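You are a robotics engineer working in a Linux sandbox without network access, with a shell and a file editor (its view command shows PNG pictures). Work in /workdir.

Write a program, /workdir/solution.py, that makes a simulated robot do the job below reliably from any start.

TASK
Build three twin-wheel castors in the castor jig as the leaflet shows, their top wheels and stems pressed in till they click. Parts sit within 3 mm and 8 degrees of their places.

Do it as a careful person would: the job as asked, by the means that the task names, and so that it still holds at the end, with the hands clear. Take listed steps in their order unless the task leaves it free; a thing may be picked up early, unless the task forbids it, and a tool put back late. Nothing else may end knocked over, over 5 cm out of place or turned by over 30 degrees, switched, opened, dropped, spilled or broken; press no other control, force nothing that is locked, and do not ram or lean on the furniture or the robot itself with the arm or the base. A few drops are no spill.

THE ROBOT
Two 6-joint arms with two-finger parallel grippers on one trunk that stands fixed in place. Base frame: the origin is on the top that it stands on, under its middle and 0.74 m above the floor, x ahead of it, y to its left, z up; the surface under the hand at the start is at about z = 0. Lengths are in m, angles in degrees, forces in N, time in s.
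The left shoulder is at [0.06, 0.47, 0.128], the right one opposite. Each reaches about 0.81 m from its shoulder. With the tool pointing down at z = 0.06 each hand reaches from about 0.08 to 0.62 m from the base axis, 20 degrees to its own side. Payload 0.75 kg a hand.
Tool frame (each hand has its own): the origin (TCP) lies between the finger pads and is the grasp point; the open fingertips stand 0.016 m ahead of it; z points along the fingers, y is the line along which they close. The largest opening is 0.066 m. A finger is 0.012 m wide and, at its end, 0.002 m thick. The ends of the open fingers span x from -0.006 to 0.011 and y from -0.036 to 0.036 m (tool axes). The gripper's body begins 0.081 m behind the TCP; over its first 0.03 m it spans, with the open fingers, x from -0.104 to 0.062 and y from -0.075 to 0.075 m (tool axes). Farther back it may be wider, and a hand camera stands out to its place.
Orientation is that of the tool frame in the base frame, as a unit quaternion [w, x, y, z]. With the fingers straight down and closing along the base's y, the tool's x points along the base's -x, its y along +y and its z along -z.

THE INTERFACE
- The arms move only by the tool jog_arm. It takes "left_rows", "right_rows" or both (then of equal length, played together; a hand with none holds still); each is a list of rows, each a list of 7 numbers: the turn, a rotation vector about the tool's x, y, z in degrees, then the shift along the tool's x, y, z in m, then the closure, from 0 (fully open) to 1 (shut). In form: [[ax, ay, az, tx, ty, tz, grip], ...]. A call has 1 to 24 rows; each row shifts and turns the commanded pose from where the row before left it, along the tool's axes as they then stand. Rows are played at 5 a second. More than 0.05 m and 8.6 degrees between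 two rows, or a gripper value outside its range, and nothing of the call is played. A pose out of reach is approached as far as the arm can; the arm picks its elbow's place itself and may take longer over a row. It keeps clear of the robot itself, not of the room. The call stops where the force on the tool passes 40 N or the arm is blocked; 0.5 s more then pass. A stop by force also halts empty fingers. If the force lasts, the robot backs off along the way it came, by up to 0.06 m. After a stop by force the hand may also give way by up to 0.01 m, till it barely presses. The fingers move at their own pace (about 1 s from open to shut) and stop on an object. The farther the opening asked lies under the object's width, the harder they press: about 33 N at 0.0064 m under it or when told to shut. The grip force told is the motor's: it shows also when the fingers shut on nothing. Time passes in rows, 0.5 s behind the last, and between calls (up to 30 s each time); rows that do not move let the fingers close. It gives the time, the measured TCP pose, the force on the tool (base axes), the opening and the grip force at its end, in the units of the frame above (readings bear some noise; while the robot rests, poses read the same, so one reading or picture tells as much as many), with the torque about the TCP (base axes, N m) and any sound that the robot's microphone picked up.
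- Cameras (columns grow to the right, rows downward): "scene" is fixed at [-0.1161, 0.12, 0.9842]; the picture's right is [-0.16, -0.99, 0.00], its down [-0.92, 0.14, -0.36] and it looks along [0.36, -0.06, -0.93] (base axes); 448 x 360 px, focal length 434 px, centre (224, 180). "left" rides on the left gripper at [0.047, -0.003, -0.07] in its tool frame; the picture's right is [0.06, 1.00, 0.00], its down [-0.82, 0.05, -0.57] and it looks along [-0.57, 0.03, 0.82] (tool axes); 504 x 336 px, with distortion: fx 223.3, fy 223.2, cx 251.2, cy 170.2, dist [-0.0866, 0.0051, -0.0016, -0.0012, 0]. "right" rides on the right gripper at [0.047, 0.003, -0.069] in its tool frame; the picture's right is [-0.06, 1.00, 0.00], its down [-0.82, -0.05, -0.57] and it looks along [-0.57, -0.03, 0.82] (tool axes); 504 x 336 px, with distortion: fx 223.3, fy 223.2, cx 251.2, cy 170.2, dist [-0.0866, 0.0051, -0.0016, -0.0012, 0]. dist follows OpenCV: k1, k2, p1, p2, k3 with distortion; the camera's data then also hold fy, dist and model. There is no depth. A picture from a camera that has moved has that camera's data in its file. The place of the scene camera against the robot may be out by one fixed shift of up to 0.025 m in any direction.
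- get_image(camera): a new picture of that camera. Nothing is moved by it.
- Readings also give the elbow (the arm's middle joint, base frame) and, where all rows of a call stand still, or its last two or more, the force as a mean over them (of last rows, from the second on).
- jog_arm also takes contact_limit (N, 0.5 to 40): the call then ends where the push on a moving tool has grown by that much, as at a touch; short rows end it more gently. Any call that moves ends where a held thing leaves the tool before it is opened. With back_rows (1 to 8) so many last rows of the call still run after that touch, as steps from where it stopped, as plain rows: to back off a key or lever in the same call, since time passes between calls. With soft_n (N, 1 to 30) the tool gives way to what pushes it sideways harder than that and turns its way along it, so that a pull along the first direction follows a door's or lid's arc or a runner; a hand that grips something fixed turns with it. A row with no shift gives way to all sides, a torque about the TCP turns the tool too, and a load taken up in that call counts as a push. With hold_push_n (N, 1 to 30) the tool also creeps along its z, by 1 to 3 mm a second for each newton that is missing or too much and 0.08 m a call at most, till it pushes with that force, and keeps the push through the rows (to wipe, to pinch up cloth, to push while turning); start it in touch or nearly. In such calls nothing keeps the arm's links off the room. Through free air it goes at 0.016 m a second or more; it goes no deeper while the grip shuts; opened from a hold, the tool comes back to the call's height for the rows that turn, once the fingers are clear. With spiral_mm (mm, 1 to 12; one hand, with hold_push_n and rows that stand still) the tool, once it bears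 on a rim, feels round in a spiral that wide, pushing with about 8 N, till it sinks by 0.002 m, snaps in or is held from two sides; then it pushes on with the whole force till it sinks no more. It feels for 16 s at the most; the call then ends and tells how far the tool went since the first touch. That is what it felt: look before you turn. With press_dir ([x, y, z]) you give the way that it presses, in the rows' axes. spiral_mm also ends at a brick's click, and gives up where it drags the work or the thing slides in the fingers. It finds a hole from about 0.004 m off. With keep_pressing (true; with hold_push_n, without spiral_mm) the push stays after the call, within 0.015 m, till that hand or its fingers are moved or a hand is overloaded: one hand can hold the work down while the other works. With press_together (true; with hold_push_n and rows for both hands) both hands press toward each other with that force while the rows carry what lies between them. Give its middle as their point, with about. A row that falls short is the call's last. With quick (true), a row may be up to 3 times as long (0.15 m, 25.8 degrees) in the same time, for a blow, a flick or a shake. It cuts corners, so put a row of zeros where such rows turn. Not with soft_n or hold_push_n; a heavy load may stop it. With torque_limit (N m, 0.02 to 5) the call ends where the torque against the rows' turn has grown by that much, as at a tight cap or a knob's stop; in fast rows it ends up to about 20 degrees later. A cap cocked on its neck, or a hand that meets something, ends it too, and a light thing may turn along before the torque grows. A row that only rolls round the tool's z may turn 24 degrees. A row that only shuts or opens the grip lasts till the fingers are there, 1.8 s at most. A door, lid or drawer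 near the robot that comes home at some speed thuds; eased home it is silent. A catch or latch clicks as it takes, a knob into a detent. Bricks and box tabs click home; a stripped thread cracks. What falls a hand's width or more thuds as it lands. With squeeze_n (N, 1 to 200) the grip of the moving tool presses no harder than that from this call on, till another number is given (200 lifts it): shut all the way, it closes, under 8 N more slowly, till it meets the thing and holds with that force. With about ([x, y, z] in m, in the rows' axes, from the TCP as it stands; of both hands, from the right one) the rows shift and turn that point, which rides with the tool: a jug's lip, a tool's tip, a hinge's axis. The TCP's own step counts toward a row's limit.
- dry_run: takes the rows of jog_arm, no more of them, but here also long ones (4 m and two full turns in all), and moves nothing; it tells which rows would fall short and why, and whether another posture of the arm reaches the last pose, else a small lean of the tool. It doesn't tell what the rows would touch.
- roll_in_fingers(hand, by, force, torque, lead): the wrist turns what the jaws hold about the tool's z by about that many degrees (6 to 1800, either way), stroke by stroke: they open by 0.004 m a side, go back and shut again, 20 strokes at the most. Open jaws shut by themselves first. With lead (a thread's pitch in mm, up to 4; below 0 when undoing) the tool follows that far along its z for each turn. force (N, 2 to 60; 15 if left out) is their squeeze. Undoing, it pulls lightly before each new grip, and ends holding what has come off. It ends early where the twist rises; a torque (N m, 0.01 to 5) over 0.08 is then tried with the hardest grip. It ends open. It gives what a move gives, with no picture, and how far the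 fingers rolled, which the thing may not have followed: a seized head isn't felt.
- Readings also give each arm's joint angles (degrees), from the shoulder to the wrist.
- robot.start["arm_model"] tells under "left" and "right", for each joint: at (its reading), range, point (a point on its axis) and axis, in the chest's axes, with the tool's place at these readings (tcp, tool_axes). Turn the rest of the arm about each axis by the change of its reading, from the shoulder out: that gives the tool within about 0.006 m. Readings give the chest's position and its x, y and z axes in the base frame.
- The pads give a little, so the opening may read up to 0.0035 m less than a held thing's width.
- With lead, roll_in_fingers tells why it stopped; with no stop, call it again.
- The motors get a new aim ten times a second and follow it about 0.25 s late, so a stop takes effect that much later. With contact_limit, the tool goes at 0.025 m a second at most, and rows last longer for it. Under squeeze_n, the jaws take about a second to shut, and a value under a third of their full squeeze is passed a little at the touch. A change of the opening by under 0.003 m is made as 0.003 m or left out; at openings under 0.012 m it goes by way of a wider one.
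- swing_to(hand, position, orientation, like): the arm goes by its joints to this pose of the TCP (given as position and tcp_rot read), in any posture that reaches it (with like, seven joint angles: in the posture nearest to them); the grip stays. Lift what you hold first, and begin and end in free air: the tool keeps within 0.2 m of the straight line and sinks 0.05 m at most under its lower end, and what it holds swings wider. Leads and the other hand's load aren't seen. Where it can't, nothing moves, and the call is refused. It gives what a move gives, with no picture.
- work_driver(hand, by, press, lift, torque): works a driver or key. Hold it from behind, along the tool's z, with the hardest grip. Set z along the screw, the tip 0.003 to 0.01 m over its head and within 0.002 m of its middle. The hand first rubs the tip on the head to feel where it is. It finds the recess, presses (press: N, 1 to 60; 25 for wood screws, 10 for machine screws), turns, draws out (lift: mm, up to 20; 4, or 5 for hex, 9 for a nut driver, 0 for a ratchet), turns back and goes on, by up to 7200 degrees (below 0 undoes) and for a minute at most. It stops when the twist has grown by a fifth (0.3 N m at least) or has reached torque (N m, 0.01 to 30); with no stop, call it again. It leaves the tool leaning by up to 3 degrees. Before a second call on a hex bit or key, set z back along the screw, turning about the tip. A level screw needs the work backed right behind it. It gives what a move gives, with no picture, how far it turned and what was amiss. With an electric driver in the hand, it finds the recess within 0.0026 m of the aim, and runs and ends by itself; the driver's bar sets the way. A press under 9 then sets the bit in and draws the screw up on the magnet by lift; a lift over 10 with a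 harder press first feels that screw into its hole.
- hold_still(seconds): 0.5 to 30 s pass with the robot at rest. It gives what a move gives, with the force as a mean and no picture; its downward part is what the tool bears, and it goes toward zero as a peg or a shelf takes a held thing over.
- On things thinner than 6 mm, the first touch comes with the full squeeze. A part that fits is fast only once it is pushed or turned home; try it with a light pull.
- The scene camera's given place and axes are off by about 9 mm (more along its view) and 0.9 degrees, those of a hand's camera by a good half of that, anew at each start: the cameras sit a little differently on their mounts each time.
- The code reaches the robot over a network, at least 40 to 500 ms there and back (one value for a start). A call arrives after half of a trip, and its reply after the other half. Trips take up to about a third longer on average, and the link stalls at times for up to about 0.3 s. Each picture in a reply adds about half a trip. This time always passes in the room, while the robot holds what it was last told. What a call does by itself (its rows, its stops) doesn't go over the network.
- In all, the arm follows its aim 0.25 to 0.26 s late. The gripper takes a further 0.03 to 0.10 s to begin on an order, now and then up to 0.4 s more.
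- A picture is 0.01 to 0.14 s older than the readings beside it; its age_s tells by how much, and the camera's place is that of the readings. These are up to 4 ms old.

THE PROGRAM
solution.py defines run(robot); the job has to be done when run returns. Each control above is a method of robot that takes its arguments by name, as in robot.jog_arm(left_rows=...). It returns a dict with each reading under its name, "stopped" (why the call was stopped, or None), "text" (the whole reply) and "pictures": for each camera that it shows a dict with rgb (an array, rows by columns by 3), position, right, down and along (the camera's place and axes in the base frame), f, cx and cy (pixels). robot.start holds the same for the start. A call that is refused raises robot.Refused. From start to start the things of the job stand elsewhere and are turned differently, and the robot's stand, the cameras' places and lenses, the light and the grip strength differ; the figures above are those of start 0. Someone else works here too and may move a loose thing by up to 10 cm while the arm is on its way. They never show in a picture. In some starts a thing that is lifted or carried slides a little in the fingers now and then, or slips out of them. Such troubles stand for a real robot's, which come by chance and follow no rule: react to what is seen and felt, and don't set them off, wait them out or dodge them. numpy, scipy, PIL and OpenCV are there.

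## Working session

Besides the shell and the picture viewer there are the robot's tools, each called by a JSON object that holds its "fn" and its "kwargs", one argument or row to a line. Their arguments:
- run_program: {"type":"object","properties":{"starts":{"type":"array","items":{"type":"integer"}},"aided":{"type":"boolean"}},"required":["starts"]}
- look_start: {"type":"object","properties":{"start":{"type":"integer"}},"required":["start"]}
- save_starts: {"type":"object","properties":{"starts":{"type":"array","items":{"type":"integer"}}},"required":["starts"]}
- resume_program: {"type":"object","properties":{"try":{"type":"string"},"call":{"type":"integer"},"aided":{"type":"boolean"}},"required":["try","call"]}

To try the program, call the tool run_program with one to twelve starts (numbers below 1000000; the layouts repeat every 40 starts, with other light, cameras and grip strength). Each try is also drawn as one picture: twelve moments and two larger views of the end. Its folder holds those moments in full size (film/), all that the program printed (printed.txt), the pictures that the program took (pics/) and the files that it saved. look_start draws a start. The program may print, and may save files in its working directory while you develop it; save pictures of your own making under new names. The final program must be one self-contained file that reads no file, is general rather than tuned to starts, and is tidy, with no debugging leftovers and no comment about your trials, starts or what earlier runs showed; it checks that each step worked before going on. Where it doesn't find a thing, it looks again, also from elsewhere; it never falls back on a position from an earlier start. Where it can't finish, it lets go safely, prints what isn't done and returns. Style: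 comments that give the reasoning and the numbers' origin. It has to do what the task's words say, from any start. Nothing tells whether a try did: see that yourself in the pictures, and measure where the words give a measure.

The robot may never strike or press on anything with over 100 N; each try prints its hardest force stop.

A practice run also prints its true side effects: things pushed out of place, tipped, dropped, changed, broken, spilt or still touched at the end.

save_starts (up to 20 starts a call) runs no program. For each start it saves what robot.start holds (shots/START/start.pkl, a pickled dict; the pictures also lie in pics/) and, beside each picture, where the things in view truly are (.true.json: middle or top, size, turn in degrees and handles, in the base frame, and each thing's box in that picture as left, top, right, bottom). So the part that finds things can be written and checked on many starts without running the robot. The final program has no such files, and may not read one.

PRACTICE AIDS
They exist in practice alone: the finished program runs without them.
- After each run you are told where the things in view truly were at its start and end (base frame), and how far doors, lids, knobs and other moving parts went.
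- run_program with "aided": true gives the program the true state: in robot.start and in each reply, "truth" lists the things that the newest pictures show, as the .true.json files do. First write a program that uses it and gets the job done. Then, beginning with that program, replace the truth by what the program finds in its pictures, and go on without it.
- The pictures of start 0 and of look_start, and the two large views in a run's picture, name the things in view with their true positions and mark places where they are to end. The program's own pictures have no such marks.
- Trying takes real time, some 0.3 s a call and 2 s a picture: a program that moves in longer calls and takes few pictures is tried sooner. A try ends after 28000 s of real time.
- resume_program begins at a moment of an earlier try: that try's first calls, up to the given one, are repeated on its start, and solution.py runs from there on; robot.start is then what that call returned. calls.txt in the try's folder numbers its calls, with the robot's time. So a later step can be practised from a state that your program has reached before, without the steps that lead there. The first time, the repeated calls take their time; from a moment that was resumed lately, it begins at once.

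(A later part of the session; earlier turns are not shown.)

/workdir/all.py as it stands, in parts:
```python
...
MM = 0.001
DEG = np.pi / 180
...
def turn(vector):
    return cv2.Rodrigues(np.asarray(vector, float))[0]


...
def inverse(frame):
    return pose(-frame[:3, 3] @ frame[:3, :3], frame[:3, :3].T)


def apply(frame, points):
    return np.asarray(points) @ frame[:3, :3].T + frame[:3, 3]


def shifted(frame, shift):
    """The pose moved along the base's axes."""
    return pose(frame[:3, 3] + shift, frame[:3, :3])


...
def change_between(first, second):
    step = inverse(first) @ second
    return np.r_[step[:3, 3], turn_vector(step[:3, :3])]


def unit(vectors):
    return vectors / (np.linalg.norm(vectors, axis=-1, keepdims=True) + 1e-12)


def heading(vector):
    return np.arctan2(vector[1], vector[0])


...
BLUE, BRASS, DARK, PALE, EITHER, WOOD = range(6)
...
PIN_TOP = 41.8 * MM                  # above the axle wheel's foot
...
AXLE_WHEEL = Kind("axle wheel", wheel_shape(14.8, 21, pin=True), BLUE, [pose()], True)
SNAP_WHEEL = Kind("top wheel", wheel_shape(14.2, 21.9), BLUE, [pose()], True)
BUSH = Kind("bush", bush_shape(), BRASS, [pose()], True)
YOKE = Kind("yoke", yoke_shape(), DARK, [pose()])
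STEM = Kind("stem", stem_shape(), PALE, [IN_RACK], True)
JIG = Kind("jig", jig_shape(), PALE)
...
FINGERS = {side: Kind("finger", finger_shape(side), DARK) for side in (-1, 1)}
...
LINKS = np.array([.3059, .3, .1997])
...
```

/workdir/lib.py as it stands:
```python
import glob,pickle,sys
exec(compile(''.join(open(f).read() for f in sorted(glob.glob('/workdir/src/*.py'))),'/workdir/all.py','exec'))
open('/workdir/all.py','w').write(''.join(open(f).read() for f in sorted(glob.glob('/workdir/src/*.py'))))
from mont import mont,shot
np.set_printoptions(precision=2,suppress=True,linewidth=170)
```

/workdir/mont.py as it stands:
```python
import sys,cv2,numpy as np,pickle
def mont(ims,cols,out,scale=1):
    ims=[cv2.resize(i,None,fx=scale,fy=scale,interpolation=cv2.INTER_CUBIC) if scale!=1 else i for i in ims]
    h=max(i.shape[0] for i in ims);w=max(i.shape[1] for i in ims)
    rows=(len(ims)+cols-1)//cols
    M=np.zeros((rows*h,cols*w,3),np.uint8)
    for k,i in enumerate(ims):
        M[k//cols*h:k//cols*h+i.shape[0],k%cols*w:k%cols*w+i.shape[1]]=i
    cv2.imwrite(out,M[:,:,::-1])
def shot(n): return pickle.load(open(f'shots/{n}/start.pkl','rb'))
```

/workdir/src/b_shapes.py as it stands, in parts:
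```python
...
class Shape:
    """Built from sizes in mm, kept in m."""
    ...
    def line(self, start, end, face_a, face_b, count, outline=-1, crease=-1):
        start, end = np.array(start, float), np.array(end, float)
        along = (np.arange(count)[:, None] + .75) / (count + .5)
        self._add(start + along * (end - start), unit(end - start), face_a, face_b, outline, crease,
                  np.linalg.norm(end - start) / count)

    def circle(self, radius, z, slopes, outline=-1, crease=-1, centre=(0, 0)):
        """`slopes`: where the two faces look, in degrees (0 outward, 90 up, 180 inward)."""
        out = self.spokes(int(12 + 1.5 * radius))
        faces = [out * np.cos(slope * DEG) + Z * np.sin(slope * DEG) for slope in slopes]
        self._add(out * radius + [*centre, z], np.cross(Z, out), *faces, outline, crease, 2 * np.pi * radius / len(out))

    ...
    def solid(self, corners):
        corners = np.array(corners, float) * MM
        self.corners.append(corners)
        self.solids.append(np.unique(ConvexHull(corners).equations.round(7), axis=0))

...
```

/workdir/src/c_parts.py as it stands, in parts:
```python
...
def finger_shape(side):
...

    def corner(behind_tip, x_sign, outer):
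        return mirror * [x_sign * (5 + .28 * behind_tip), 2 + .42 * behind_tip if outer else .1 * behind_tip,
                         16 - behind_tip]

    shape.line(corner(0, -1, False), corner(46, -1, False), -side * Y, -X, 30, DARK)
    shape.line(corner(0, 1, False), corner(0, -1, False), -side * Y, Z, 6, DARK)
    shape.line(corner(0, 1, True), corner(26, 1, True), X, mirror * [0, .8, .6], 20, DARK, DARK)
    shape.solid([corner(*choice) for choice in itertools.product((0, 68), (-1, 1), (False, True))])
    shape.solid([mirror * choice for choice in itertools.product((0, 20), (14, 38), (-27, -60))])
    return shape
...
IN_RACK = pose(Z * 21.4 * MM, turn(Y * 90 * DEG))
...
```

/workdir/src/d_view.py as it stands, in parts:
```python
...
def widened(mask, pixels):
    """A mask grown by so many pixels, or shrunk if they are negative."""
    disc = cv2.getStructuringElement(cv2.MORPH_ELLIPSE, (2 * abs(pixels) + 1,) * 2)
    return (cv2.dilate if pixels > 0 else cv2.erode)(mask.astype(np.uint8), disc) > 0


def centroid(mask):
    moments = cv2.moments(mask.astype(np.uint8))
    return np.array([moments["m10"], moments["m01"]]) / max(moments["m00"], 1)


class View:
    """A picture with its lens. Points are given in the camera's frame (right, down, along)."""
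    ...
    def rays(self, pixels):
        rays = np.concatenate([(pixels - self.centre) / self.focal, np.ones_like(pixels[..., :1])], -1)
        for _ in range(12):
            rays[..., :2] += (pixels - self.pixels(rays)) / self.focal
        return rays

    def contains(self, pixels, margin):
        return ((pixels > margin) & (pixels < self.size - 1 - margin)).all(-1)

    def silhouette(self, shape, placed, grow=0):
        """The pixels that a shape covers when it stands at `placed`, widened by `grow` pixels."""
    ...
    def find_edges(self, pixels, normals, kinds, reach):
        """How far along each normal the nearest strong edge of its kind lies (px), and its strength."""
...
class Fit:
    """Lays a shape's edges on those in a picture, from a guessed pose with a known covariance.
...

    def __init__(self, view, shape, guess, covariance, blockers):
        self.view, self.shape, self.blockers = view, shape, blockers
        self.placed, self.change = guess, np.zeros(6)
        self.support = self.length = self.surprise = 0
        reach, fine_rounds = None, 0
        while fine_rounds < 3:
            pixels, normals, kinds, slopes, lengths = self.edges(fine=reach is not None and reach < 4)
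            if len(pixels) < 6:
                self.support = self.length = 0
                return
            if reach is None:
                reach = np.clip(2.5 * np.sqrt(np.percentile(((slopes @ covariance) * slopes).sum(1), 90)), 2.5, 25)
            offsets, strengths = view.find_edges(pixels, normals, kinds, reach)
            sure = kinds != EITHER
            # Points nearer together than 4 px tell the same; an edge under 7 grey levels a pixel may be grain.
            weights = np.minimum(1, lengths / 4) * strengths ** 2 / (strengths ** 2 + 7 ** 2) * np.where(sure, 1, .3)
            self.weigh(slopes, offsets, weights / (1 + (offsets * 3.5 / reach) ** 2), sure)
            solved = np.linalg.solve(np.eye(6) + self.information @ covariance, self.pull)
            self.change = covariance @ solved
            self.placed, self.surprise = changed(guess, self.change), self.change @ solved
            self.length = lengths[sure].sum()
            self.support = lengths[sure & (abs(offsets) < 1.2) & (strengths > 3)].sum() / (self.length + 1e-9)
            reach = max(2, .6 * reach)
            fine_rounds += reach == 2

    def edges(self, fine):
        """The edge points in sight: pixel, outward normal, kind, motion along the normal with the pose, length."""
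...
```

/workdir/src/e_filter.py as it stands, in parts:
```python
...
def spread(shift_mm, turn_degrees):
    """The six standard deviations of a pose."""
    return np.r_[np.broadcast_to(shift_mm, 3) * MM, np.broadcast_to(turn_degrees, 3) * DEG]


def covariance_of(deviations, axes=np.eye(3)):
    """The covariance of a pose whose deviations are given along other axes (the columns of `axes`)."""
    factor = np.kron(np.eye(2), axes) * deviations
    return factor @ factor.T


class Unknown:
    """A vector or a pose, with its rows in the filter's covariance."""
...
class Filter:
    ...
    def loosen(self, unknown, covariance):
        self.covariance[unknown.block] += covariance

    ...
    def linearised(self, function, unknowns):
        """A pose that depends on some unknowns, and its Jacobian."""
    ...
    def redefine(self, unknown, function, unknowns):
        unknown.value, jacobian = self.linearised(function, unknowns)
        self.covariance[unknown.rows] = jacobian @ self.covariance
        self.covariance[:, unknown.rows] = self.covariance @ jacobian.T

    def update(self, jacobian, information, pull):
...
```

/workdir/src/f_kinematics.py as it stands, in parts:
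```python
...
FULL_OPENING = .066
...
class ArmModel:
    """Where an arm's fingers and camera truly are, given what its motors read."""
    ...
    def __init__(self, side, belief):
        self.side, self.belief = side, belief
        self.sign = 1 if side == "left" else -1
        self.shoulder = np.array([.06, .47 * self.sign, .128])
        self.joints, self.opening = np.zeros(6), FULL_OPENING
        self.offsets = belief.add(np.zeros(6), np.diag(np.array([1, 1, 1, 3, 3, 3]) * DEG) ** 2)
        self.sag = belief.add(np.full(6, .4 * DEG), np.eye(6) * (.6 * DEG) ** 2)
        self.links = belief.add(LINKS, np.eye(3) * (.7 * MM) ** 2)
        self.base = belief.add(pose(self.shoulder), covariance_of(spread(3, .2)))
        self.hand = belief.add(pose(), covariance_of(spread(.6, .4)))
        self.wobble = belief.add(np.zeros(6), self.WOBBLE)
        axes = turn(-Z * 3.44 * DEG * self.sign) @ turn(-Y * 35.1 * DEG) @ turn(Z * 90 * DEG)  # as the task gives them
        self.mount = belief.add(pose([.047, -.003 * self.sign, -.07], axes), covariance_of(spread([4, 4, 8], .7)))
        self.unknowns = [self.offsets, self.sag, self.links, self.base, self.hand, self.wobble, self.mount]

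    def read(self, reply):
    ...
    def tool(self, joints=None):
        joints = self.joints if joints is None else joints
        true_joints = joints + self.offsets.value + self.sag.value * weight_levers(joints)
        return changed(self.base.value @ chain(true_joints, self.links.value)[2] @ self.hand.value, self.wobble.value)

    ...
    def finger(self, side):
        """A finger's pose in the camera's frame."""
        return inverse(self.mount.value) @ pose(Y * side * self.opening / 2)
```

```bash
cd /workdir && python - <<'E'
s=open('/workdir/src/d_view.py').read()
s=s.replace('''    def __init__(self, view, shape, guess, covariance, blockers):''','''    def __init__(self, view, shape, guess, covariance, blockers, start=None):''')
s=s.replace('''        self.placed, self.change = guess, np.zeros(6)
''','''        self.placed = guess if start is None else start
        self.change = change_between(guess, self.placed)
''')
open('/workdir/src/d_view.py','w').write(s)
E
cat > src/g_world.py <<'E'


# ---------------------------------------------------------------------------------------------
# What stands where
# ---------------------------------------------------------------------------------------------

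CELL = 3 * MM
TABLE_GRID = np.stack(np.meshgrid(np.arange(-.15, .8, CELL), np.arange(-.75, .75, CELL), [5 * MM], indexing="ij"), -1)[:, :, 0]


class Thing:
    """`local` is its pose on its `carrier`: the table (None), an ArmModel or another Thing."""

    def __init__(self, kind, local):
        self.kind, self.local, self.carrier = kind, local, None
        self.pin_evidence = 0

    def pose(self):
        if self.carrier is None:
            return self.local.value
        return (self.carrier.pose() if isinstance(self.carrier, Thing) else self.carrier.tool()) @ self.local.value

    def middle(self):
        return apply(self.pose(), self.kind.middle)

    @property
    def unknowns(self):
        return [self.local] + (self.carrier.unknowns if self.carrier else [])

    @property
    def loose(self):
        return self.carrier is None and bool(self.kind.rests)


def on_table(frame, shift_mm, turn_degrees):
    """The covariance of a pose that may only slide and turn on the table."""
    return covariance_of(spread([shift_mm, shift_mm, .15], [.15, .15, turn_degrees]), frame[:3, :3].T)


def best_match(paleness, pale_boxes, wood_boxes):
    """Where a pattern of pale and wooden boxes (x0, x1, y0, y1 in mm) fits the table's map best.

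    The score is 2 for a perfect match and 0 on an even ground. Jig and leaflet face the robot, more or less.
    """
    half = 80
    cells = np.stack(np.meshgrid(*[np.arange(-half, half + 1) * CELL / MM] * 2, [0], indexing="ij"), -1)[:, :, 0]
    matches = []
    for angle in np.arange(-30, 31, 3) * DEG:
        x, y, _ = np.moveaxis(cells @ turn(Z * angle), -1, 0)
        pattern = 0
        for sign, boxes in ((1, pale_boxes), (-1, wood_boxes)):
            for x0, x1, y0, y1 in boxes:
                inside = (x > x0) & (x < x1) & (y > y0) & (y < y1)
                pattern = pattern + sign * inside / inside.sum() / len(boxes)
        scores = cv2.filter2D(paleness, -1, np.float32(pattern), borderType=cv2.BORDER_CONSTANT)
        cell = np.unravel_index(scores.argmax(), scores.shape)
        matches.append((scores[cell], pose(TABLE_GRID[cell] * [1, 1, 0], turn(Z * angle))))
    return max(matches, key=lambda match: match[0])


class World:
    def __init__(self):
        self.belief = Filter()
        self.things = []
        self.jig = self.leaflet = None
        self.paleness = np.zeros(TABLE_GRID.shape[:2], np.float32)  # 1 pale, -1 wood, 0 other or not seen yet

    def add(self, kind, frame, covariance):
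        self.things.append(Thing(kind, self.belief.add(frame, covariance)))
        return self.things[-1]

    def loose(self, kind):
        return [thing for thing in self.things if thing.kind is kind and thing.loose]

    def hand_to(self, thing, carrier, covariance):
        """From now on the thing rides with another carrier; the change may have moved it by `covariance`."""
        anchor = Thing(None, Unknown(pose(), []))
        anchor.carrier = carrier
        self.belief.redefine(thing.local, lambda: inverse(anchor.pose()) @ thing.pose(), thing.unknowns + anchor.unknowns)
        self.belief.loosen(thing.local, covariance)
        thing.carrier = carrier

    def seat(self, thing, carrier, local, covariance):
        self.belief.redefine(thing.local, lambda: local, [])
        self.belief.loosen(thing.local, covariance)
        thing.carrier = carrier


class Look:
    """One picture from a hand's camera, worked into the world. `measured` lists the things it has shown."""

    def __init__(self, world, arm, picture):
        self.world, self.belief, self.arm, self.view = world, world.belief, arm, View(picture)
        self.fingers = [(kind.shape, arm.finger(side)) for side, kind in FINGERS.items()]
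        self.behind_fingers = np.any([self.view.silhouette(*finger, 2) for finger in self.fingers], axis=0)
        self.measured = []

    def take_in(self):
        for thing in list(self.world.things):
            if thing not in self.measured:
                self.follow(thing)
        paleness = self.table_map()
        self.world.paleness = np.where(paleness != 0, paleness, self.world.paleness)
        self.discover()

    def placed(self, thing):
        return inverse(self.arm.camera()) @ thing.pose()

    def blockers(self, kind, placed, itself=None):
        """The fingers, and the things that lie in about the same direction as one that stands at `placed`."""
        def cone(other_kind, other_placed):
            middle = apply(other_placed, other_kind.middle)
            ratio = other_kind.radius / np.linalg.norm(middle)
            return unit(middle), np.arcsin(ratio) if ratio < 1 else np.pi

        found, back, (axis, width) = list(self.fingers), inverse(self.arm.camera()), cone(kind, placed)
        for other in self.world.things:
            other_placed = back @ other.pose()
            other_axis, other_width = cone(other.kind, other_placed)
            if other is not itself and np.arccos(np.clip(axis @ other_axis, -1, 1)) < width + other_width + .05:
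                found.append((other.kind.shape, other_placed))
        return found

    def fit(self, thing, slack=0, start=None):
        guess, jacobian = self.belief.linearised(lambda: self.placed(thing), set(thing.unknowns + self.arm.unknowns))
        covariance = jacobian @ self.belief.covariance @ jacobian.T + slack
        return Fit(self.view, thing.kind.shape, guess, covariance, self.blockers(thing.kind, guess, thing), start), jacobian

    def accept(self, thing, fit, jacobian):
        self.belief.update(jacobian, fit.information, fit.pull)
        self.measured.append(thing)
        if thing.loose and thing.kind.colour == BLUE:
            thing.pin_evidence += self.pin_evidence(fit.placed)
            thing.kind = AXLE_WHEEL if thing.pin_evidence > 0 else SNAP_WHEEL

    def follow(self, thing):
        """Measures a known thing. If it isn't quite where it was, it may have slid; if bare wood shows, it's gone."""
        if thing.kind.rests and not self.view.contains(self.view.pixels(apply(self.placed(thing), thing.kind.middle)), 0):
            return
        fit, jacobian = self.fit(thing)
        if fit.length < 15:
            return
        if thing.kind.rests and (fit.support < .8 or fit.surprise > 20):
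            slack = on_table(thing.pose(), 3, 8) if thing.loose else covariance_of(spread(2.5, 5))
            second, _ = self.fit(thing, slack)
            if second.support > .7 and (second.support > fit.support + .1 or fit.surprise > 20):
                self.belief.loosen(thing.local, slack)
                fit = second
        if fit.support > .55 and fit.surprise < 40:
            self.accept(thing, fit, jacobian)
        elif thing.loose and self.share(WOOD, thing.kind, self.placed(thing)) > .75:
            self.world.things.remove(thing)

    def share(self, material, kind, placed):
        """How much of a thing's silhouette shows a material."""
        covered = self.view.materials[self.view.silhouette(kind.shape, placed)]
        return (covered == material).sum() / (len(covered) + 5)

    def pin_evidence(self, placed):
        """Above zero where a steel pin's top shows over a wheel's middle, below where the background does."""
        spokes = Shape.spokes(12)
        pixels = self.view.pixels(apply(placed, np.stack([spokes * 1.7 * MM, spokes * 8 * MM]) + Z * (PIN_TOP - MM)))
        if not self.view.contains(pixels, 0).all():
            return 0
        columns, rows = np.rint(pixels).astype(int).transpose(2, 0, 1)
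        top, around = np.isin(self.view.materials[rows, columns], (PALE, DARK)).mean(1)
        return (top - .3) / placed[2, 3] ** 2 if around < .5 and not self.behind_fingers[rows, columns].any() else 0

    def table_map(self):
        seen = apply(inverse(self.arm.camera()), TABLE_GRID)
        pixels = np.float32(self.view.pixels(seen))
        paleness = np.float32(self.view.materials == PALE) - (self.view.materials == WOOD)
        paleness = cv2.remap(paleness * ~self.behind_fingers, pixels[..., 0], pixels[..., 1], cv2.INTER_NEAREST)
        return paleness * ((seen[..., 2] > .02) & (np.linalg.norm(seen, axis=2) < 2.2 * self.arm.camera()[2, 3]))

    def measure_fingers(self):
        """The fingers' edges tell how the camera sits on its mount."""
        for side, kind in FINGERS.items():
            guess, jacobian = self.belief.linearised(lambda: self.arm.finger(side), [self.arm.mount])
            fit = Fit(self.view, kind.shape, guess, jacobian @ self.belief.covariance @ jacobian.T, [])
            if fit.support > .6:
                self.belief.update(jacobian, fit.information, fit.pull)

    def find_jig(self):
        """Finds the plate without trusting the arm's readings, which may be off by several degrees."""
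        score, frame = best_match(self.table_map(), [(-47, 37, -135, 135)],
                                  [(-75, -55, -140, 140), (45, 65, -140, 140), (-50, 40, -170, -148), (-50, 40, 148, 170)])
        if score < 1.3:
            return False
        jig = self.world.jig or Thing(JIG, self.belief.add(frame, covariance_of(spread([50, 50, 0], [0, 0, 10]))))
        fit, jacobian = self.fit(jig, start=inverse(self.arm.camera()) @ frame)
        if fit.support < .75:
            return False
        if self.world.jig is None:
            self.world.jig = jig
            self.world.things.insert(0, jig)
        self.accept(jig, fit, jacobian)
        return True

    def discover(self):
        """Tries the parts' shapes on each patch of colour that no known thing accounts for."""
        explained = self.behind_fingers.copy()
        for thing in self.world.things:
            if thing is not self.world.jig:
                explained |= self.view.silhouette(thing.kind.shape, self.placed(thing), 2)
        for kind in (SNAP_WHEEL, BUSH, YOKE, STEM):
            count, labels, stats, _ = cv2.connectedComponentsWithStats(np.uint8((self.view.materials == kind.colour) & ~explained))
            for label in range(1, count):
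                if stats[label, cv2.CC_STAT_AREA] > 25:
                    self.try_patch(kind, labels == label, explained)

    def try_patch(self, kind, patch, explained):
        if kind is not YOKE:
            patch = cv2.fillConvexPoly(np.uint8(patch), cv2.convexHull(cv2.findNonZero(np.uint8(patch))), 1) > 0
        border = widened(patch, 4) & ~widened(patch, 1)
        if (self.view.materials[border] == WOOD).mean() < .45:  # as with the pictures in the leaflet
            return
        camera = self.arm.camera()

        def under(mask, height):
            ray = camera[:3, :3] @ self.view.rays(centroid(mask))
            return camera[:3, 3] + ray * (height - camera[2, 3]) / min(ray[2], -.05)

        def outline(frame):
            return self.view.silhouette(kind.shape, inverse(camera) @ frame)

        def overlap(frame):
            shown = outline(frame)
            return (shown & patch).sum() / (shown | patch).sum()

        guesses = []
        for rest in kind.rests:
            height = apply(rest, kind.middle)[2]
            place = under(patch, height)
            if np.linalg.norm(place - camera[:3, 3]) > 1.9 * camera[2, 3]:
                continue
            for angle in [0] if kind.symmetric and abs(rest[2, 2]) > .99 else np.arange(0, 360, 15) * DEG:
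                frame = pose(rotation=turn(Z * angle)) @ rest
                frame = shifted(frame, place - apply(frame, kind.middle))
                shown = outline(frame)
                if not .3 < patch.sum() / (shown.sum() + 1) < 2:
                    break
                guesses.append(shifted(frame, place - under(shown, height)))
        trials = []
        for frame in sorted(guesses, key=overlap)[-3:]:
            guess = inverse(camera) @ frame
            fit = Fit(self.view, kind.shape, guess, on_table(frame, 3, 8) + covariance_of(spread(.5, .3)), self.blockers(kind, guess))
            found = camera @ fit.placed
            if fit.support > .7 and fit.length > 20 and overlap(found) > .55:
                trials.append((fit.support + overlap(found), frame, fit.placed))
        if trials:
            _, frame, placed = max(trials, key=lambda trial: trial[0])
            thing = self.world.add(kind, frame, on_table(frame, 6, 15))
            self.accept(thing, *self.fit(thing, start=placed))
E
cat > viz.py <<'E'
from lib import *
def draw(look,sc=2,rot=True):
    v=look.view;im=cv2.resize(np.clip(v.rgb,0,255).astype(np.uint8),None,fx=sc,fy=sc,interpolation=cv2.INTER_CUBIC)
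    items=[(t.kind,look.placed(t),t) for t in look.world.things]+[(k,look.arm.finger(s),None) for s,k in FINGERS.items()]
    for k,P,t in items:
        f=Fit.__new__(Fit);f.view=v;f.shape=k.shape;f.placed=P;f.blockers=look.blockers(k,P,t) if t else []
        for u in f.edges(True)[0]: cv2.circle(im,tuple(((u+.5)*sc*16-8).astype(int)),14,(0,255,0) if t in look.measured else (255,255,0) if t is None else(255,0,0),-1,cv2.LINE_AA,4)
    for c in cv2.findContours(look.behind_fingers.astype(np.uint8),1,1)[0]: cv2.polylines(im,[(c*sc).astype(np.int32)],True,(255,0,255))
    return np.rot90(im,2).copy() if rot else im
def show(world):
    for t in world.things:
        P=t.pose();ax=P[:3,2] if t.kind is STEM else P[:3,0]
        print(' ',t.kind.name,(P[:3,3]/MM).round(1),round(heading(ax)/DEG,1),(np.sqrt(np.diag(world.belief.covariance)[t.local.rows])/spread(1,1)).round(2),round(t.pin_evidence))
def showarm(a):
    print(a.side,'off',a.offsets.value/DEG,'sag',a.sag.value[1:5]/DEG,'links',(a.links.value-LINKS)/MM,'\n base',change_between(pose(a.shoulder),a.base.value)/spread(1,1),'hand',change_between(pose(),a.hand.value)/spread(1,1),'mount',a.mount.value[:3,3]/MM)
E
cat > t2.py <<'E'
from viz import *
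import time
L=pickle.load(open('runs/005_start0/log.pkl','rb'))
W=World();A={s:ArmModel(s,W.belief) for s in('left','right')};cal={};ims={}
oa=Look.accept
def acc(self,t,f,j):
    self.log=getattr(self,'log','')+' %s:%.2f/%.0f'%(t.kind.name[:2],f.support,f.surprise);oa(self,t,f,j)
Look.accept=acc
for i in [0]+list(range(39,62))+[80,70,71,72,73,74,75]+list(range(62,70)):
    e=L[i];a=A[e['side']];a.read(e['last']);t0=time.time()
    lk=Look(W,a,e['r']['pictures'][e['cam']])
    if a.opening>.065: lk.measure_fingers()
    if not cal.get(a): cal[a]=lk.find_jig()
    if cal[a]: lk.take_in()
    print(i,e['tag'],'%.1fs'%(time.time()-t0),len(W.things),getattr(lk,'log',''))
    if i in(0,51,80,65): ims[i]=draw(lk)
show(W);[showarm(a) for a in A.values()]
mont(list(ims.values()),2,'v/a.png')
E
python t2.py
```

```text
0 step 0.7s 0 
39 jig 0.5s 0 
40 jig 1.0s 2  ji:0.90/2 yo:1.00/1
41 jig 0.6s 4  ji:0.66/15 yo:0.78/8 to:1.00/2 bu:0.90/0
42 jig 0.3s 5  to:1.00/18 bu:0.71/4 bu:0.77/1
43 jig 0.3s 5  to:1.00/7
44 jig 0.8s 6  to:0.92/13 to:0.81/2
45 jig 0.8s 6  yo:0.92/7 to:1.00/5 bu:1.00/0
46 jig 0.5s 6  to:1.00/15 bu:0.68/0 ax:0.93/2 bu:0.92/0
47 jig 0.3s 6  ji:0.65/27 yo:0.95/20 ax:1.00/7
48 jig 0.4s 6  yo:0.97/7 ax:1.00/4 bu:0.82/0
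49 yoke 0.5s 7  yo:0.91/3
50 yoke 0.3s 8  yo:1.00/14 yo:0.94/2 to:1.00/2
51 yoke 0.3s 8  yo:0.98/1 yo:1.00/1
52 yoke 0.2s 8  yo:0.77/5 yo:0.89/11
53 yoke 0.4s 8  yo:0.89/2 ax:1.00/20 yo:1.00/4
54 yoke 0.4s 8  yo:0.71/1 to:1.00/4 bu:0.98/16 ax:0.92/7
55 yoke 0.5s 8  yo:0.69/8 bu:1.00/4 to:0.96/2
56 yoke 0.3s 9  ji:0.64/4 yo:0.74/5 bu:1.00/8 yo:0.73/6 bu:0.88/0
57 yoke 0.2s 9  yo:0.78/3 to:1.00/7 bu:1.00/3 ax:0.94/3
58 bush 0.8s 9  ji:0.89/4 yo:1.00/3 bu:1.00/4 ax:1.00/4 bu:1.00/7 yo:1.00/3 to:1.00/2 bu:0.70/2
59 bush 0.8s 10  ji:0.75/0 yo:0.93/4 to:1.00/7 ax:1.00/2 yo:0.96/0 ax:0.92/7 bu:0.90/1 yo:1.00/1
60 bush 0.4s 10  yo:1.00/1 yo:1.00/3 ax:1.00/4 bu:0.88/2 yo:1.00/3
61 bush 0.1s 10  ax:1.00/11 bu:0.86/0 yo:1.00/1
80 grip 0.7s 10 
70 jig 1.1s 10  ji:0.95/7 yo:1.00/4 to:1.00/3 bu:0.95/5 ax:1.00/0 yo:0.94/2 ax:1.00/2 bu:1.00/1 yo:0.96/2
71 jig 1.1s 10  to:1.00/12 bu:0.85/10 ax:1.00/8 bu:1.00/1 yo:0.95/2 ax:1.00/0 bu:1.00/0 yo:0.96/0
72 jig 0.5s 10  yo:0.96/6 to:0.84/5 ax:0.92/17 bu:0.96/3 yo:1.00/0
73 jig 0.3s 10  ji:0.71/5 yo:1.00/15 to:1.00/7 ax:1.00/4
74 jig 0.5s 11  ji:0.75/3 to:1.00/9 ax:1.00/1 to:1.00/0
75 jig 0.7s 11  ji:0.75/7 to:0.89/5 bu:0.74/0 to:1.00/0
62 stem 0.9s 11  ji:1.00/3 bu:1.00/3 to:1.00/2
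63 stem 0.4s 11  ji:1.00/3 to:1.00/3
64 stem 0.6s 11  ji:0.75/1 to:1.00/14 ax:1.00/5 to:1.00/0
65 stem 0.7s 13  ji:0.75/4 yo:1.00/8 to:1.00/0 bu:1.00/1 ax:1.00/6 bu:1.00/6 to:1.00/7 to:1.00/1 st:0.74/0
66 stem 0.6s 13  ji:0.80/0 yo:0.84/0 to:1.00/2 bu:1.00/0 ax:1.00/1 bu:1.00/0 yo:1.00/0 ax:1.00/0 bu:1.00/0 yo:0.91/1 to:1.00/1 to:1.00/3
67 stem 0.8s 13  ji:1.00/3 to:1.00/9 bu:1.00/1 bu:1.00/7 to:1.00/6 to:1.00/0
68 stem 0.4s 13  ji:1.00/5 bu:0.88/0 to:1.00/2
69 stem 0.5s 13  ji:0.80/1 yo:1.00/3 to:1.00/0 bu:1.00/0 ax:1.00/2 bu:1.00/3 to:1.00/0 to:1.00/0
  jig [302.4   9.3   0. ] 2.0 [1.15 1.06 0.   0.   0.   0.19] 0
  yoke [352.9 182.2  -0.2] 14.3 [1.17 1.25 0.19 0.25 0.27 0.68] 0
  top wheel [373.6 -64.7   1.2] 2.8 [ 1.24  1.13  0.14  0.24  0.25 26.86] -47
  bush [216.7 -36.3  -0.1] 0.0 [ 1.19  1.13  0.23  0.35  0.33 23.34] 0
  axle wheel [368.5  38.8   0.8] -0.5 [ 1.15  1.14  0.14  0.22  0.22 24.63] 146
  bush [135.   90.9   0.2] 0.0 [ 1.14  1.16  0.17  0.26  0.25 18.79] 0
  yoke [401.  269.3  -0.3] -33.4 [1.38 1.07 0.16 0.21 0.22 0.4 ] 0
  axle wheel [232.6 327.9   0.1] 0.1 [ 1.35  1.07  0.15  0.19  0.19 18.78] 116
  bush [206.2 270.9   0. ] -0.0 [ 1.26  1.07  0.15  0.2   0.2  17.  ] 0
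  yoke [348.  429.5  -0.1] -18.5 [1.61 1.1  0.13 0.14 0.14 0.49] 0
  top wheel [ 356.1 -208.8    0.3] 0.1 [ 1.48  1.12  0.18  0.18  0.17 17.  ] -31
  top wheel [ 106.7 -227.8    0.1] 0.0 [ 1.53  1.15  0.14  0.14  0.13 15.  ] -43
  stem [ 244.7 -299.9   21.4] 2.1 [0.15 1.08 1.69 0.46 0.15 0.15] 0
left off [ 0.4  -0.46  0.86  1.98  1.32 -0.09] sag [ 0.03 -0.45  0.81 -0.27] links [1.24 0.09 0.3 ] 
 base [-8.26 -2.53 -1.26  0.4  -0.07  0.02] hand [ 1.8   0.07  0.44  0.16  3.67 -0.17] mount [ 49.95  -3.07 -68.76]
right off [ 0.85  0.6  -0.64  2.22 -3.05  3.07] sag [-0.1   0.4   0.06 -0.31] links [-1.46 -0.83 -0.5 ] 
 base [ 0.76 -0.82  1.71 -0.1  -0.25  0.04] hand [ 1.7   0.11 -0.31 -0.06  3.86 -0.02] mount [ 55.94   1.92 -78.1 ]
```

View /workdir/v/a.png

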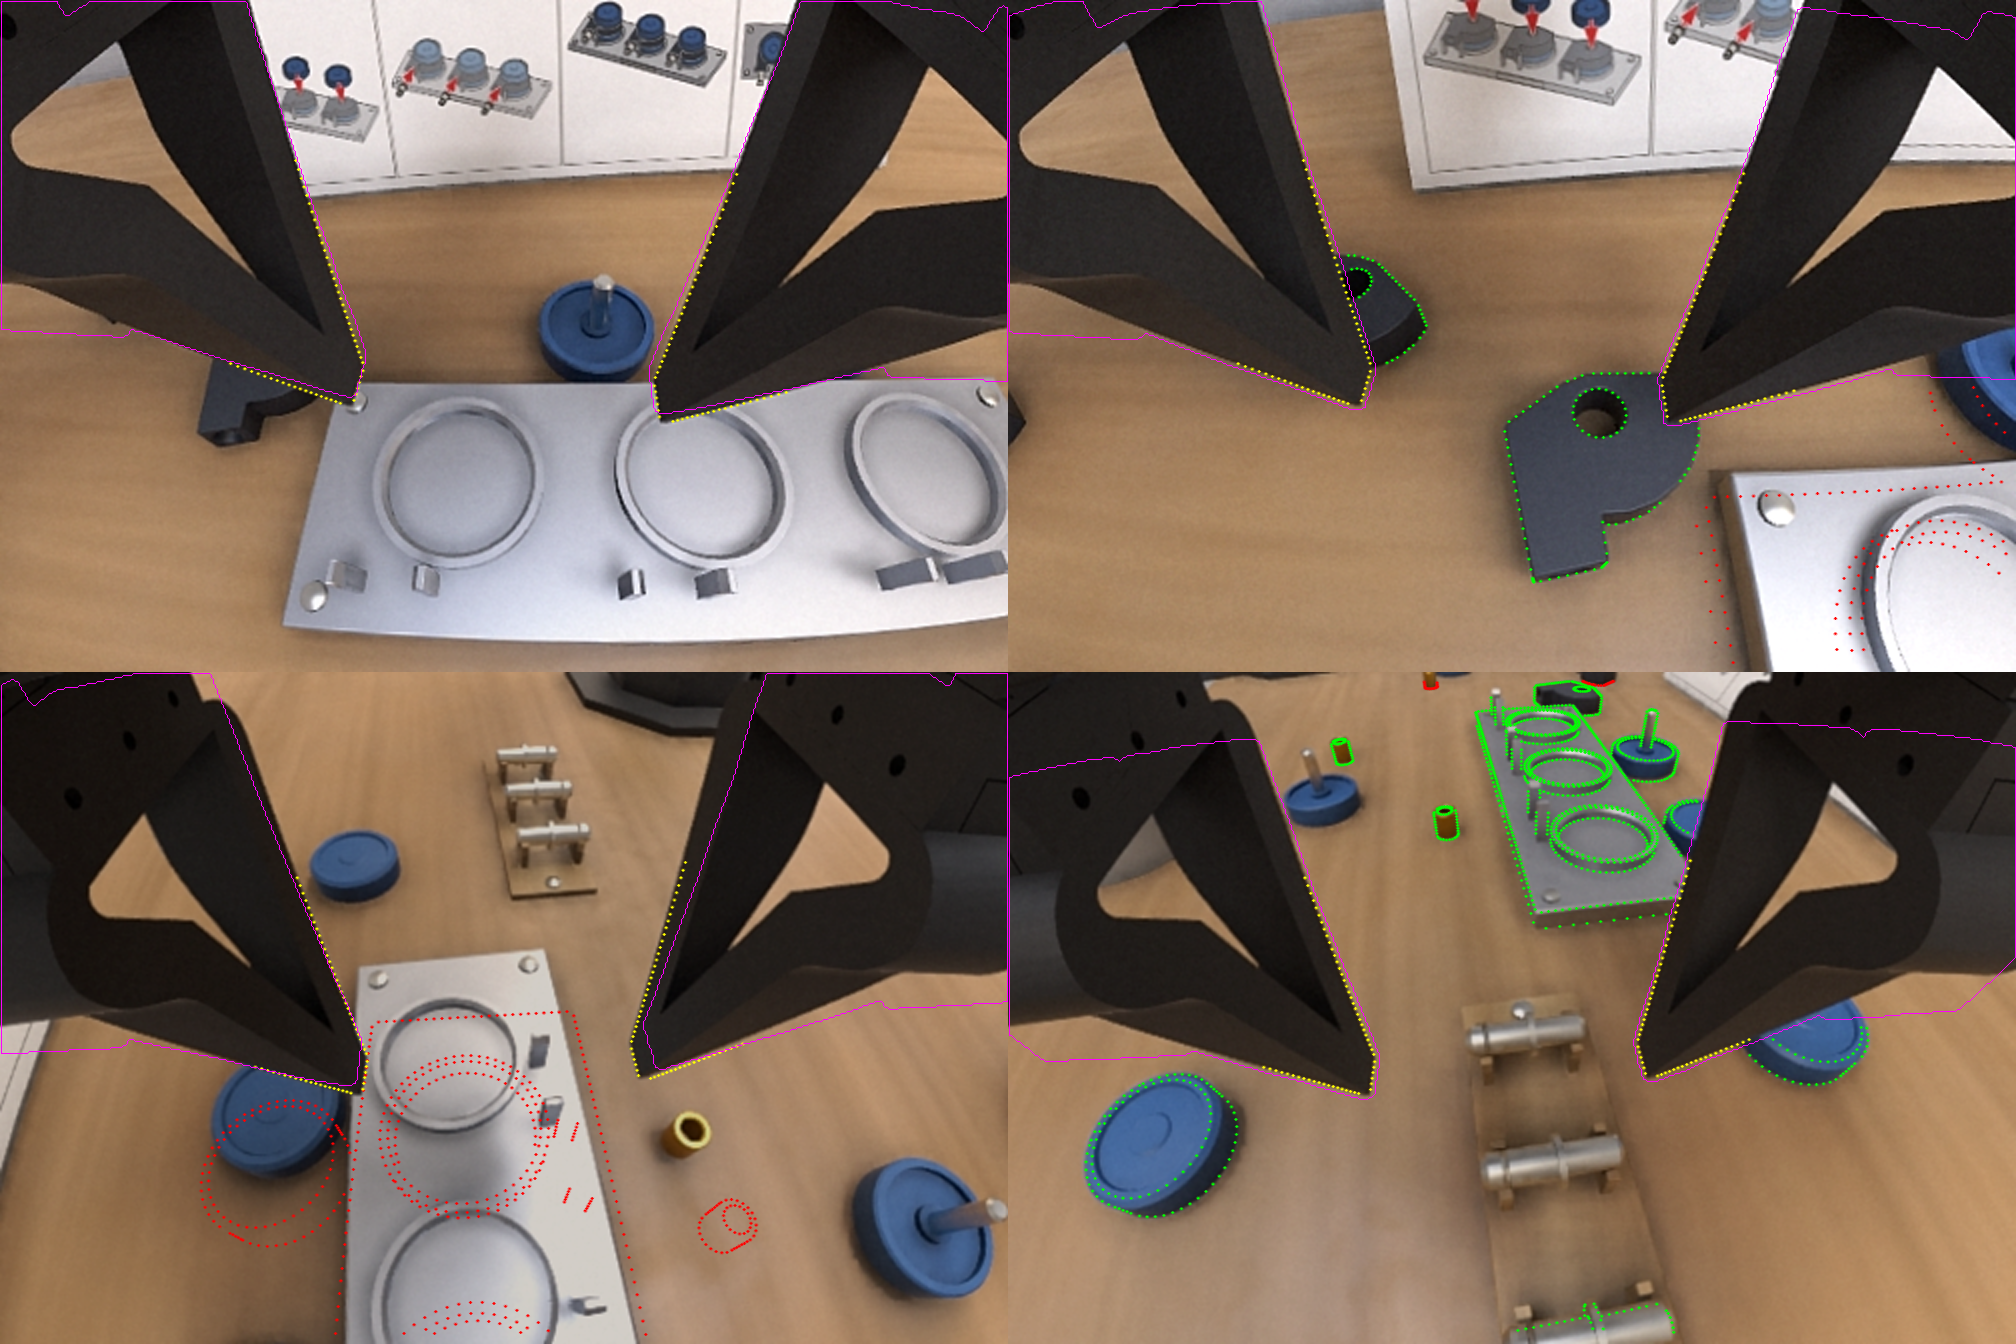

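```bash
cd /workdir && python - <<'E'
s=open('/workdir/src/c_parts.py').read()
s=s.replace('''    def corner(behind_tip, x_sign, outer):
        return mirror * [x_sign * (5 + .28 * behind_tip), 2 + .42 * behind_tip if outer else .1 * behind_tip,
                         16 - behind_tip]

    shape.line(corner(0, -1, False), corner(46, -1, False), -side * Y, -X, 30, DARK)
    shape.line(corner(0, 1, False), corner(0, -1, False), -side * Y, Z, 6, DARK)
    shape.line(corner(0, 1, True), corner(26, 1, True), X, mirror * [0, .8, .6], 20, DARK, DARK)
    shape.solid([corner(*choice) for choice in itertools.product((0, 68), (-1, 1), (False, True))])
''','''    def corner(behind_tip, camera_side, outer):
        return mirror * [7.5 + .22 * behind_tip if camera_side else -2.5 - .343 * behind_tip,
                         2 + .42 * behind_tip if outer else .1 * behind_tip, 16 - behind_tip]

    shape.line(corner(0, 0, 0), corner(46, 0, 0), -side * Y, -X, 30, DARK)
    shape.line(corner(0, 1, 0), corner(0, 0, 0), -side * Y, Z, 6, DARK)
    shape.line(corner(0, 1, 1), corner(26, 1, 1), X, mirror * [0, .8, .6], 20, DARK, DARK)
    shape.solid([corner(*choice) for choice in itertools.product((0, 85), (0, 1), (0, 1))])
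''')
open('/workdir/src/c_parts.py','w').write(s)
s=open('/workdir/src/g_world.py').read()
s=s.replace('''        self.fingers = [(kind''','''        if arm.opening > FULL_OPENING - .3 * MM and arm.finger_looks < 4:
            self.measure_fingers()
        self.fingers = [(kind''')
s=s.replace('''        for side, kind in FINGERS.items():
            guess''','''        self.arm.finger_looks += 1
        for side, kind in FINGERS.items():
            guess''')
open('/workdir/src/g_world.py','w').write(s)
s=open('/workdir/src/f_kinematics.py').read()
s=s.replace("self.joints, self.opening = np.zeros(6), FULL_OPENING","self.joints, self.opening, self.finger_looks = np.zeros(6), FULL_OPENING, 0")
open('/workdir/src/f_kinematics.py','w').write(s)
s=open('t2.py').read()
s=s.replace("    if a.opening>.065: lk.measure_fingers()\n","")
s=s.replace("oa=Look","""for a in A.values(): W.belief.loosen(a.hand,covariance_of(spread(3,2)))
import lib
ob=best_match
def bm(*a):
    r=ob(*a);print('match',r[0],r[1][:2,3],heading(r[1][:,0])/DEG);return r
lib.best_match=bm
of=Look.fit
def ft(self,t,*a,**k):
    r=of(self,t,*a,**k)
    if t.kind is JIG: self.log=' J(%.2f %.0f)'%(r[0].support,r[0].surprise)
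    return r
Look.fit=ft
oa=Look""")
s=s.replace("' %s:%.2f/%.0f'%(t.kind.name[:2],f.support,f.surprise)","(' %s:%.2f/%.0f'%(t.kind.name[:2],f.support,f.surprise) if f.support<.85 or f.surprise>6 else '.')")
open('t2.py','w').write(s)
E
python t2.py
```

```text
match 1.2927972 [ 0.3  -0.01] 3.0
0 step 0.3s 0 
match 1.2013264 [0.3 0. ] 0.0
39 jig 0.3s 0 
match 1.3953205 [0.3 0. ] 3.0
40 jig 0.7s 2  J(0.90 0)..
41 jig 0.4s 4  J(0.76 1) ji:0.76/1...
42 jig 0.2s 5  J(0.94 1)....
43 jig 0.2s 5  J(0.89 6)..
44 jig 0.5s 7  J(1.00 3).....
45 jig 0.2s 7  J(0.92 1).....
46 jig 0.2s 7  J(0.95 0)......
47 jig 0.3s 8  J(0.94 2).....
48 jig 0.2s 8  J(0.96 0).....
49 yoke 0.3s 8  J(0.96 2). yo:0.72/2.
50 yoke 0.2s 9  J(0.00 0)...
51 yoke 0.1s 9  J(1.00 0)...
52 yoke 0.2s 9  J(0.92 2). yo:0.77/4..
53 yoke 0.2s 9  J(1.00 1)....
54 yoke 0.2s 9  J(0.68 0) ji:0.68/0 yo:0.71/0...
55 yoke 0.3s 9  J(0.99 0). yo:0.67/0....
56 yoke 0.7s 10  J(0.84 1) ji:0.84/1 yo:0.74/1. yo:0.73/2.
57 yoke 0.5s 10  J(0.71 1) ji:0.71/1 yo:0.78/2...
58 bush 0.3s 10  J(0.90 0)......... bu:0.70/0
59 bush 0.5s 11  J(0.76 1) ji:0.76/1.......
60 bush 0.2s 11  J(0.00 0).....
61 bush 0.2s 11  J(0.00 0).. bu:0.81/3.
match 1.046709 [ 0.31 -0.03] 3.0
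80 grip 0.5s 11 
match 1.4618559 [ 0.3  -0.02] 6.0
70 jig 0.5s 11  J(0.41 2)
match 0.89857924 [ 0.29 -0.01] 6.0
71 jig 0.6s 11 
match 1.2023013 [ 0.31 -0.02] 9.0
72 jig 0.6s 11 
match 1.5383067 [ 0.31 -0.03] 6.0
73 jig 0.7s 11  J(0.94 3)....
74 jig 0.5s 12  J(0.88 3)....
75 jig 0.6s 12  J(0.97 1).. bu:0.66/2..
62 stem 0.5s 12  J(1.00 1)..
63 stem 0.4s 12  J(1.00 3)..
64 stem 0.6s 12  J(0.75 1) ji:0.75/1...
65 stem 0.6s 14  J(0.78 1) ji:0.78/1........ st:0.71/0
66 stem 0.6s 14  J(0.82 2) ji:0.82/2 yo:0.83/1...........
67 stem 0.6s 14  J(1.00 1).......
68 stem 0.4s 14  J(1.00 0)...
69 stem 0.5s 14  J(0.81 1) ji:0.81/1........
  jig [306.1   7.1   0. ] 1.1 [1.01 0.8  0.   0.   0.   0.15] 0
  yoke [359.  182.2   0. ] 13.1 [0.75 0.86 0.06 0.1  0.1  0.17] 0
  top wheel [376.8 -64.9   0.1] -0.0 [ 1.15  0.85  0.08  0.12  0.13 15.  ] -24
  bush [219.7 -37.3   0. ] 0.0 [ 1.09  0.79  0.08  0.15  0.14 15.  ] 0
  bush [139.4  92.4   0. ] 0.0 [ 0.88  0.84  0.1   0.15  0.15 15.  ] 0
  axle wheel [373.2  39.1   0.3] 0.0 [ 0.96  0.85  0.07  0.12  0.12 15.  ] 119
  axle wheel [136.3  10.7   0.2] -0.0 [ 1.01  0.85  0.1   0.13  0.13 15.  ] 42
  yoke [407.8 267.9  -0. ] -33.9 [0.89 0.74 0.1  0.12 0.12 0.2 ] 0
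  axle wheel [239.7 328.4   0.2] 0.0 [ 0.77  0.78  0.11  0.13  0.13 15.  ] 117
  bush [212.7 271.4   0.1] 0.0 [ 0.75  0.8   0.18  0.2   0.2  17.  ] 0
  yoke [357.  429.1  -0.1] -19.2 [1.04 0.77 0.14 0.15 0.14 0.57] 0
  top wheel [ 356.3 -211.     0.1] -0.0 [ 1.47  0.84  0.11  0.13  0.13 15.  ] -41
  top wheel [ 108.3 -227.1   -0. ] 0.0 [ 1.51  0.89  0.14  0.13  0.13 15.  ] -43
  stem [ 243.8 -300.4   21.4] 179.1 [0.15 0.83 1.69 0.44 0.15 0.15] 0
left off [0.51 0.17 0.24 2.05 0.97 0.05] sag [ 0.07 -0.1  -0.17  0.03] links [-0.35 -0.04 -0.03] 
 base [-4.11  0.03 -0.19  0.22 -0.33  0.02] hand [ 0.63  0.15 -0.35  0.26  0.78  0.43] mount [ 47.57  -3.01 -71.49]
right off [ 0.36  0.2   0.12  2.27 -3.22  2.17] sag [ 0.   -0.03 -0.14 -0.04] links [-0.08 -0.09  0.01] 
 base [-0.41  0.96  0.43 -0.08 -0.37  0.02] hand [ 0.59  0.22  0.39 -0.1   0.68  1.1 ] mount [ 53.11   1.95 -81.02]
```

```bash
cd /workdir && sed -i 's/7.5 + .22 \* behind_tip if camera_side else -2.5 - .343/8.2 + .21 * behind_tip if camera_side else -1.8 - .353/' src/c_parts.py && sed -i 's/belief.add(np.full(6, .4 \* DEG), np.eye(6) \* (.6 \* DEG)/belief.add(np.zeros(6), np.eye(6) * (.5 * DEG)/' src/f_kinematics.py && sed -i 's/if score < 1.3:/if score < 1.1:/' src/g_world.py && cat >> viz.py <<'E'
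def crop(look,kind,P,t=None,size=400,margin=1.25,dots=True,mat=False):
    v=look.view;c=apply(P,kind.middle);u=v.pixels(c);r=margin*kind.radius/c[2]*223;sc=size/2/r
    M=np.array([[sc,0,size/2-u[0]*sc],[0,sc,size/2-u[1]*sc]])
    src=np.array([[0,0,255],[255,200,0],[0,0,0],[255,255,255],[0,0,0],[150,100,50]],np.uint8)[v.materials] if mat else np.clip(v.rgb,0,255).astype(np.uint8)
    im=cv2.warpAffine(src,M,(size,size),flags=cv2.INTER_CUBIC)
    if dots:
        f=Fit.__new__(Fit);f.view=v;f.shape=kind.shape;f.placed=P;f.blockers=look.blockers(kind,P,t)
        px,n,k,_,_=f.edges(True)
        if len(px):
            o,s=v.find_edges(px,n,k,2)
            for p,oo,ss,kk in zip(px,o,s,k): cv2.circle(im,tuple(((p@M[:,:2].T+M[:,2])*16).astype(int)),14 if kk==EITHER else 24,(0,255,0) if abs(oo)<1 and ss>3 else (255,0,0),-1,cv2.LINE_AA,4)
    return np.rot90(im,2).copy()
E
python - <<'E'
s=open('t2.py').read()
s=s.replace("    if i in(0,51,80,65): ims[i]=draw(lk)","""    near=lambda k:min([t for t in lk.measured if t.kind is k],key=lambda t:lk.placed(t)[2,3])
    if i in(49,55,56): t=near(YOKE);ims[i]=crop(lk,YOKE,lk.placed(t),t)
    if i in(61,): t=near(BUSH);ims[i]=crop(lk,BUSH,lk.placed(t),t)
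    if i in(63,65,67,69):
        P=inverse(a.camera())@W.jig.pose()@pose([-.0685,-.2605,0])@IN_RACK
        f=Fit(lk.view,STEM.shape,P,on_table(IN_RACK,2,4),lk.fingers);print(f.support,change_between(P,f.placed)/spread(1,1))
        ims[i]=crop(lk,STEM,f.placed,margin=1.5);ims[-i]=crop(lk,STEM,f.placed,margin=1.5,mat=True)""")
s=s.replace("mont(list(ims.values()),2","mont(list(ims.values()),4").replace("    print(i,e['tag']","    if 0: print(i,e['tag']").replace("show(W);","")
open('t2.py','w').write(s)
E
python t2.py
```

```text
match 1.3060882 [ 0.3  -0.01] 3.0
match 1.0694294 [ 0.31 -0.03] 6.0
match 1.5078058 [ 0.31 -0.01] 6.0
0.3948396312074771 [-0.    0.07  1.85 -0.86  0.01 -0.  ]
0.35894247930563294 [-0.01  0.35  1.03 -4.39 -0.01  0.  ]
0.25190443448666877 [ 0.01  2.54  0.35 -1.87 -0.    0.  ]
0.37445523071172937 [ 0.01  1.25  1.6  -0.71 -0.   -0.  ]
left off [0.37 0.22 0.25 2.05 0.97 0.2 ] sag [ 0.03 -0.14 -0.16  0.  ] links [-0.34 -0.1   0.03] 
 base [-2.44  0.25 -0.05  0.23 -0.33  0.01] hand [ 0.1   0.12 -0.38  0.24  0.24  0.26] mount [ 47.48  -2.99 -71.9 ]
right off [ 0.29  0.21  0.25  2.26 -3.2   2.84] sag [ 0.01 -0.19 -0.19 -0.17] links [-0.06 -0.22 -0.02] 
 base [-0.58  1.01 -0.06 -0.06 -0.36  0.01] hand [ 0.04  0.16 -0.17 -0.07  0.19  0.47] mount [ 52.95   1.96 -81.43]
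```

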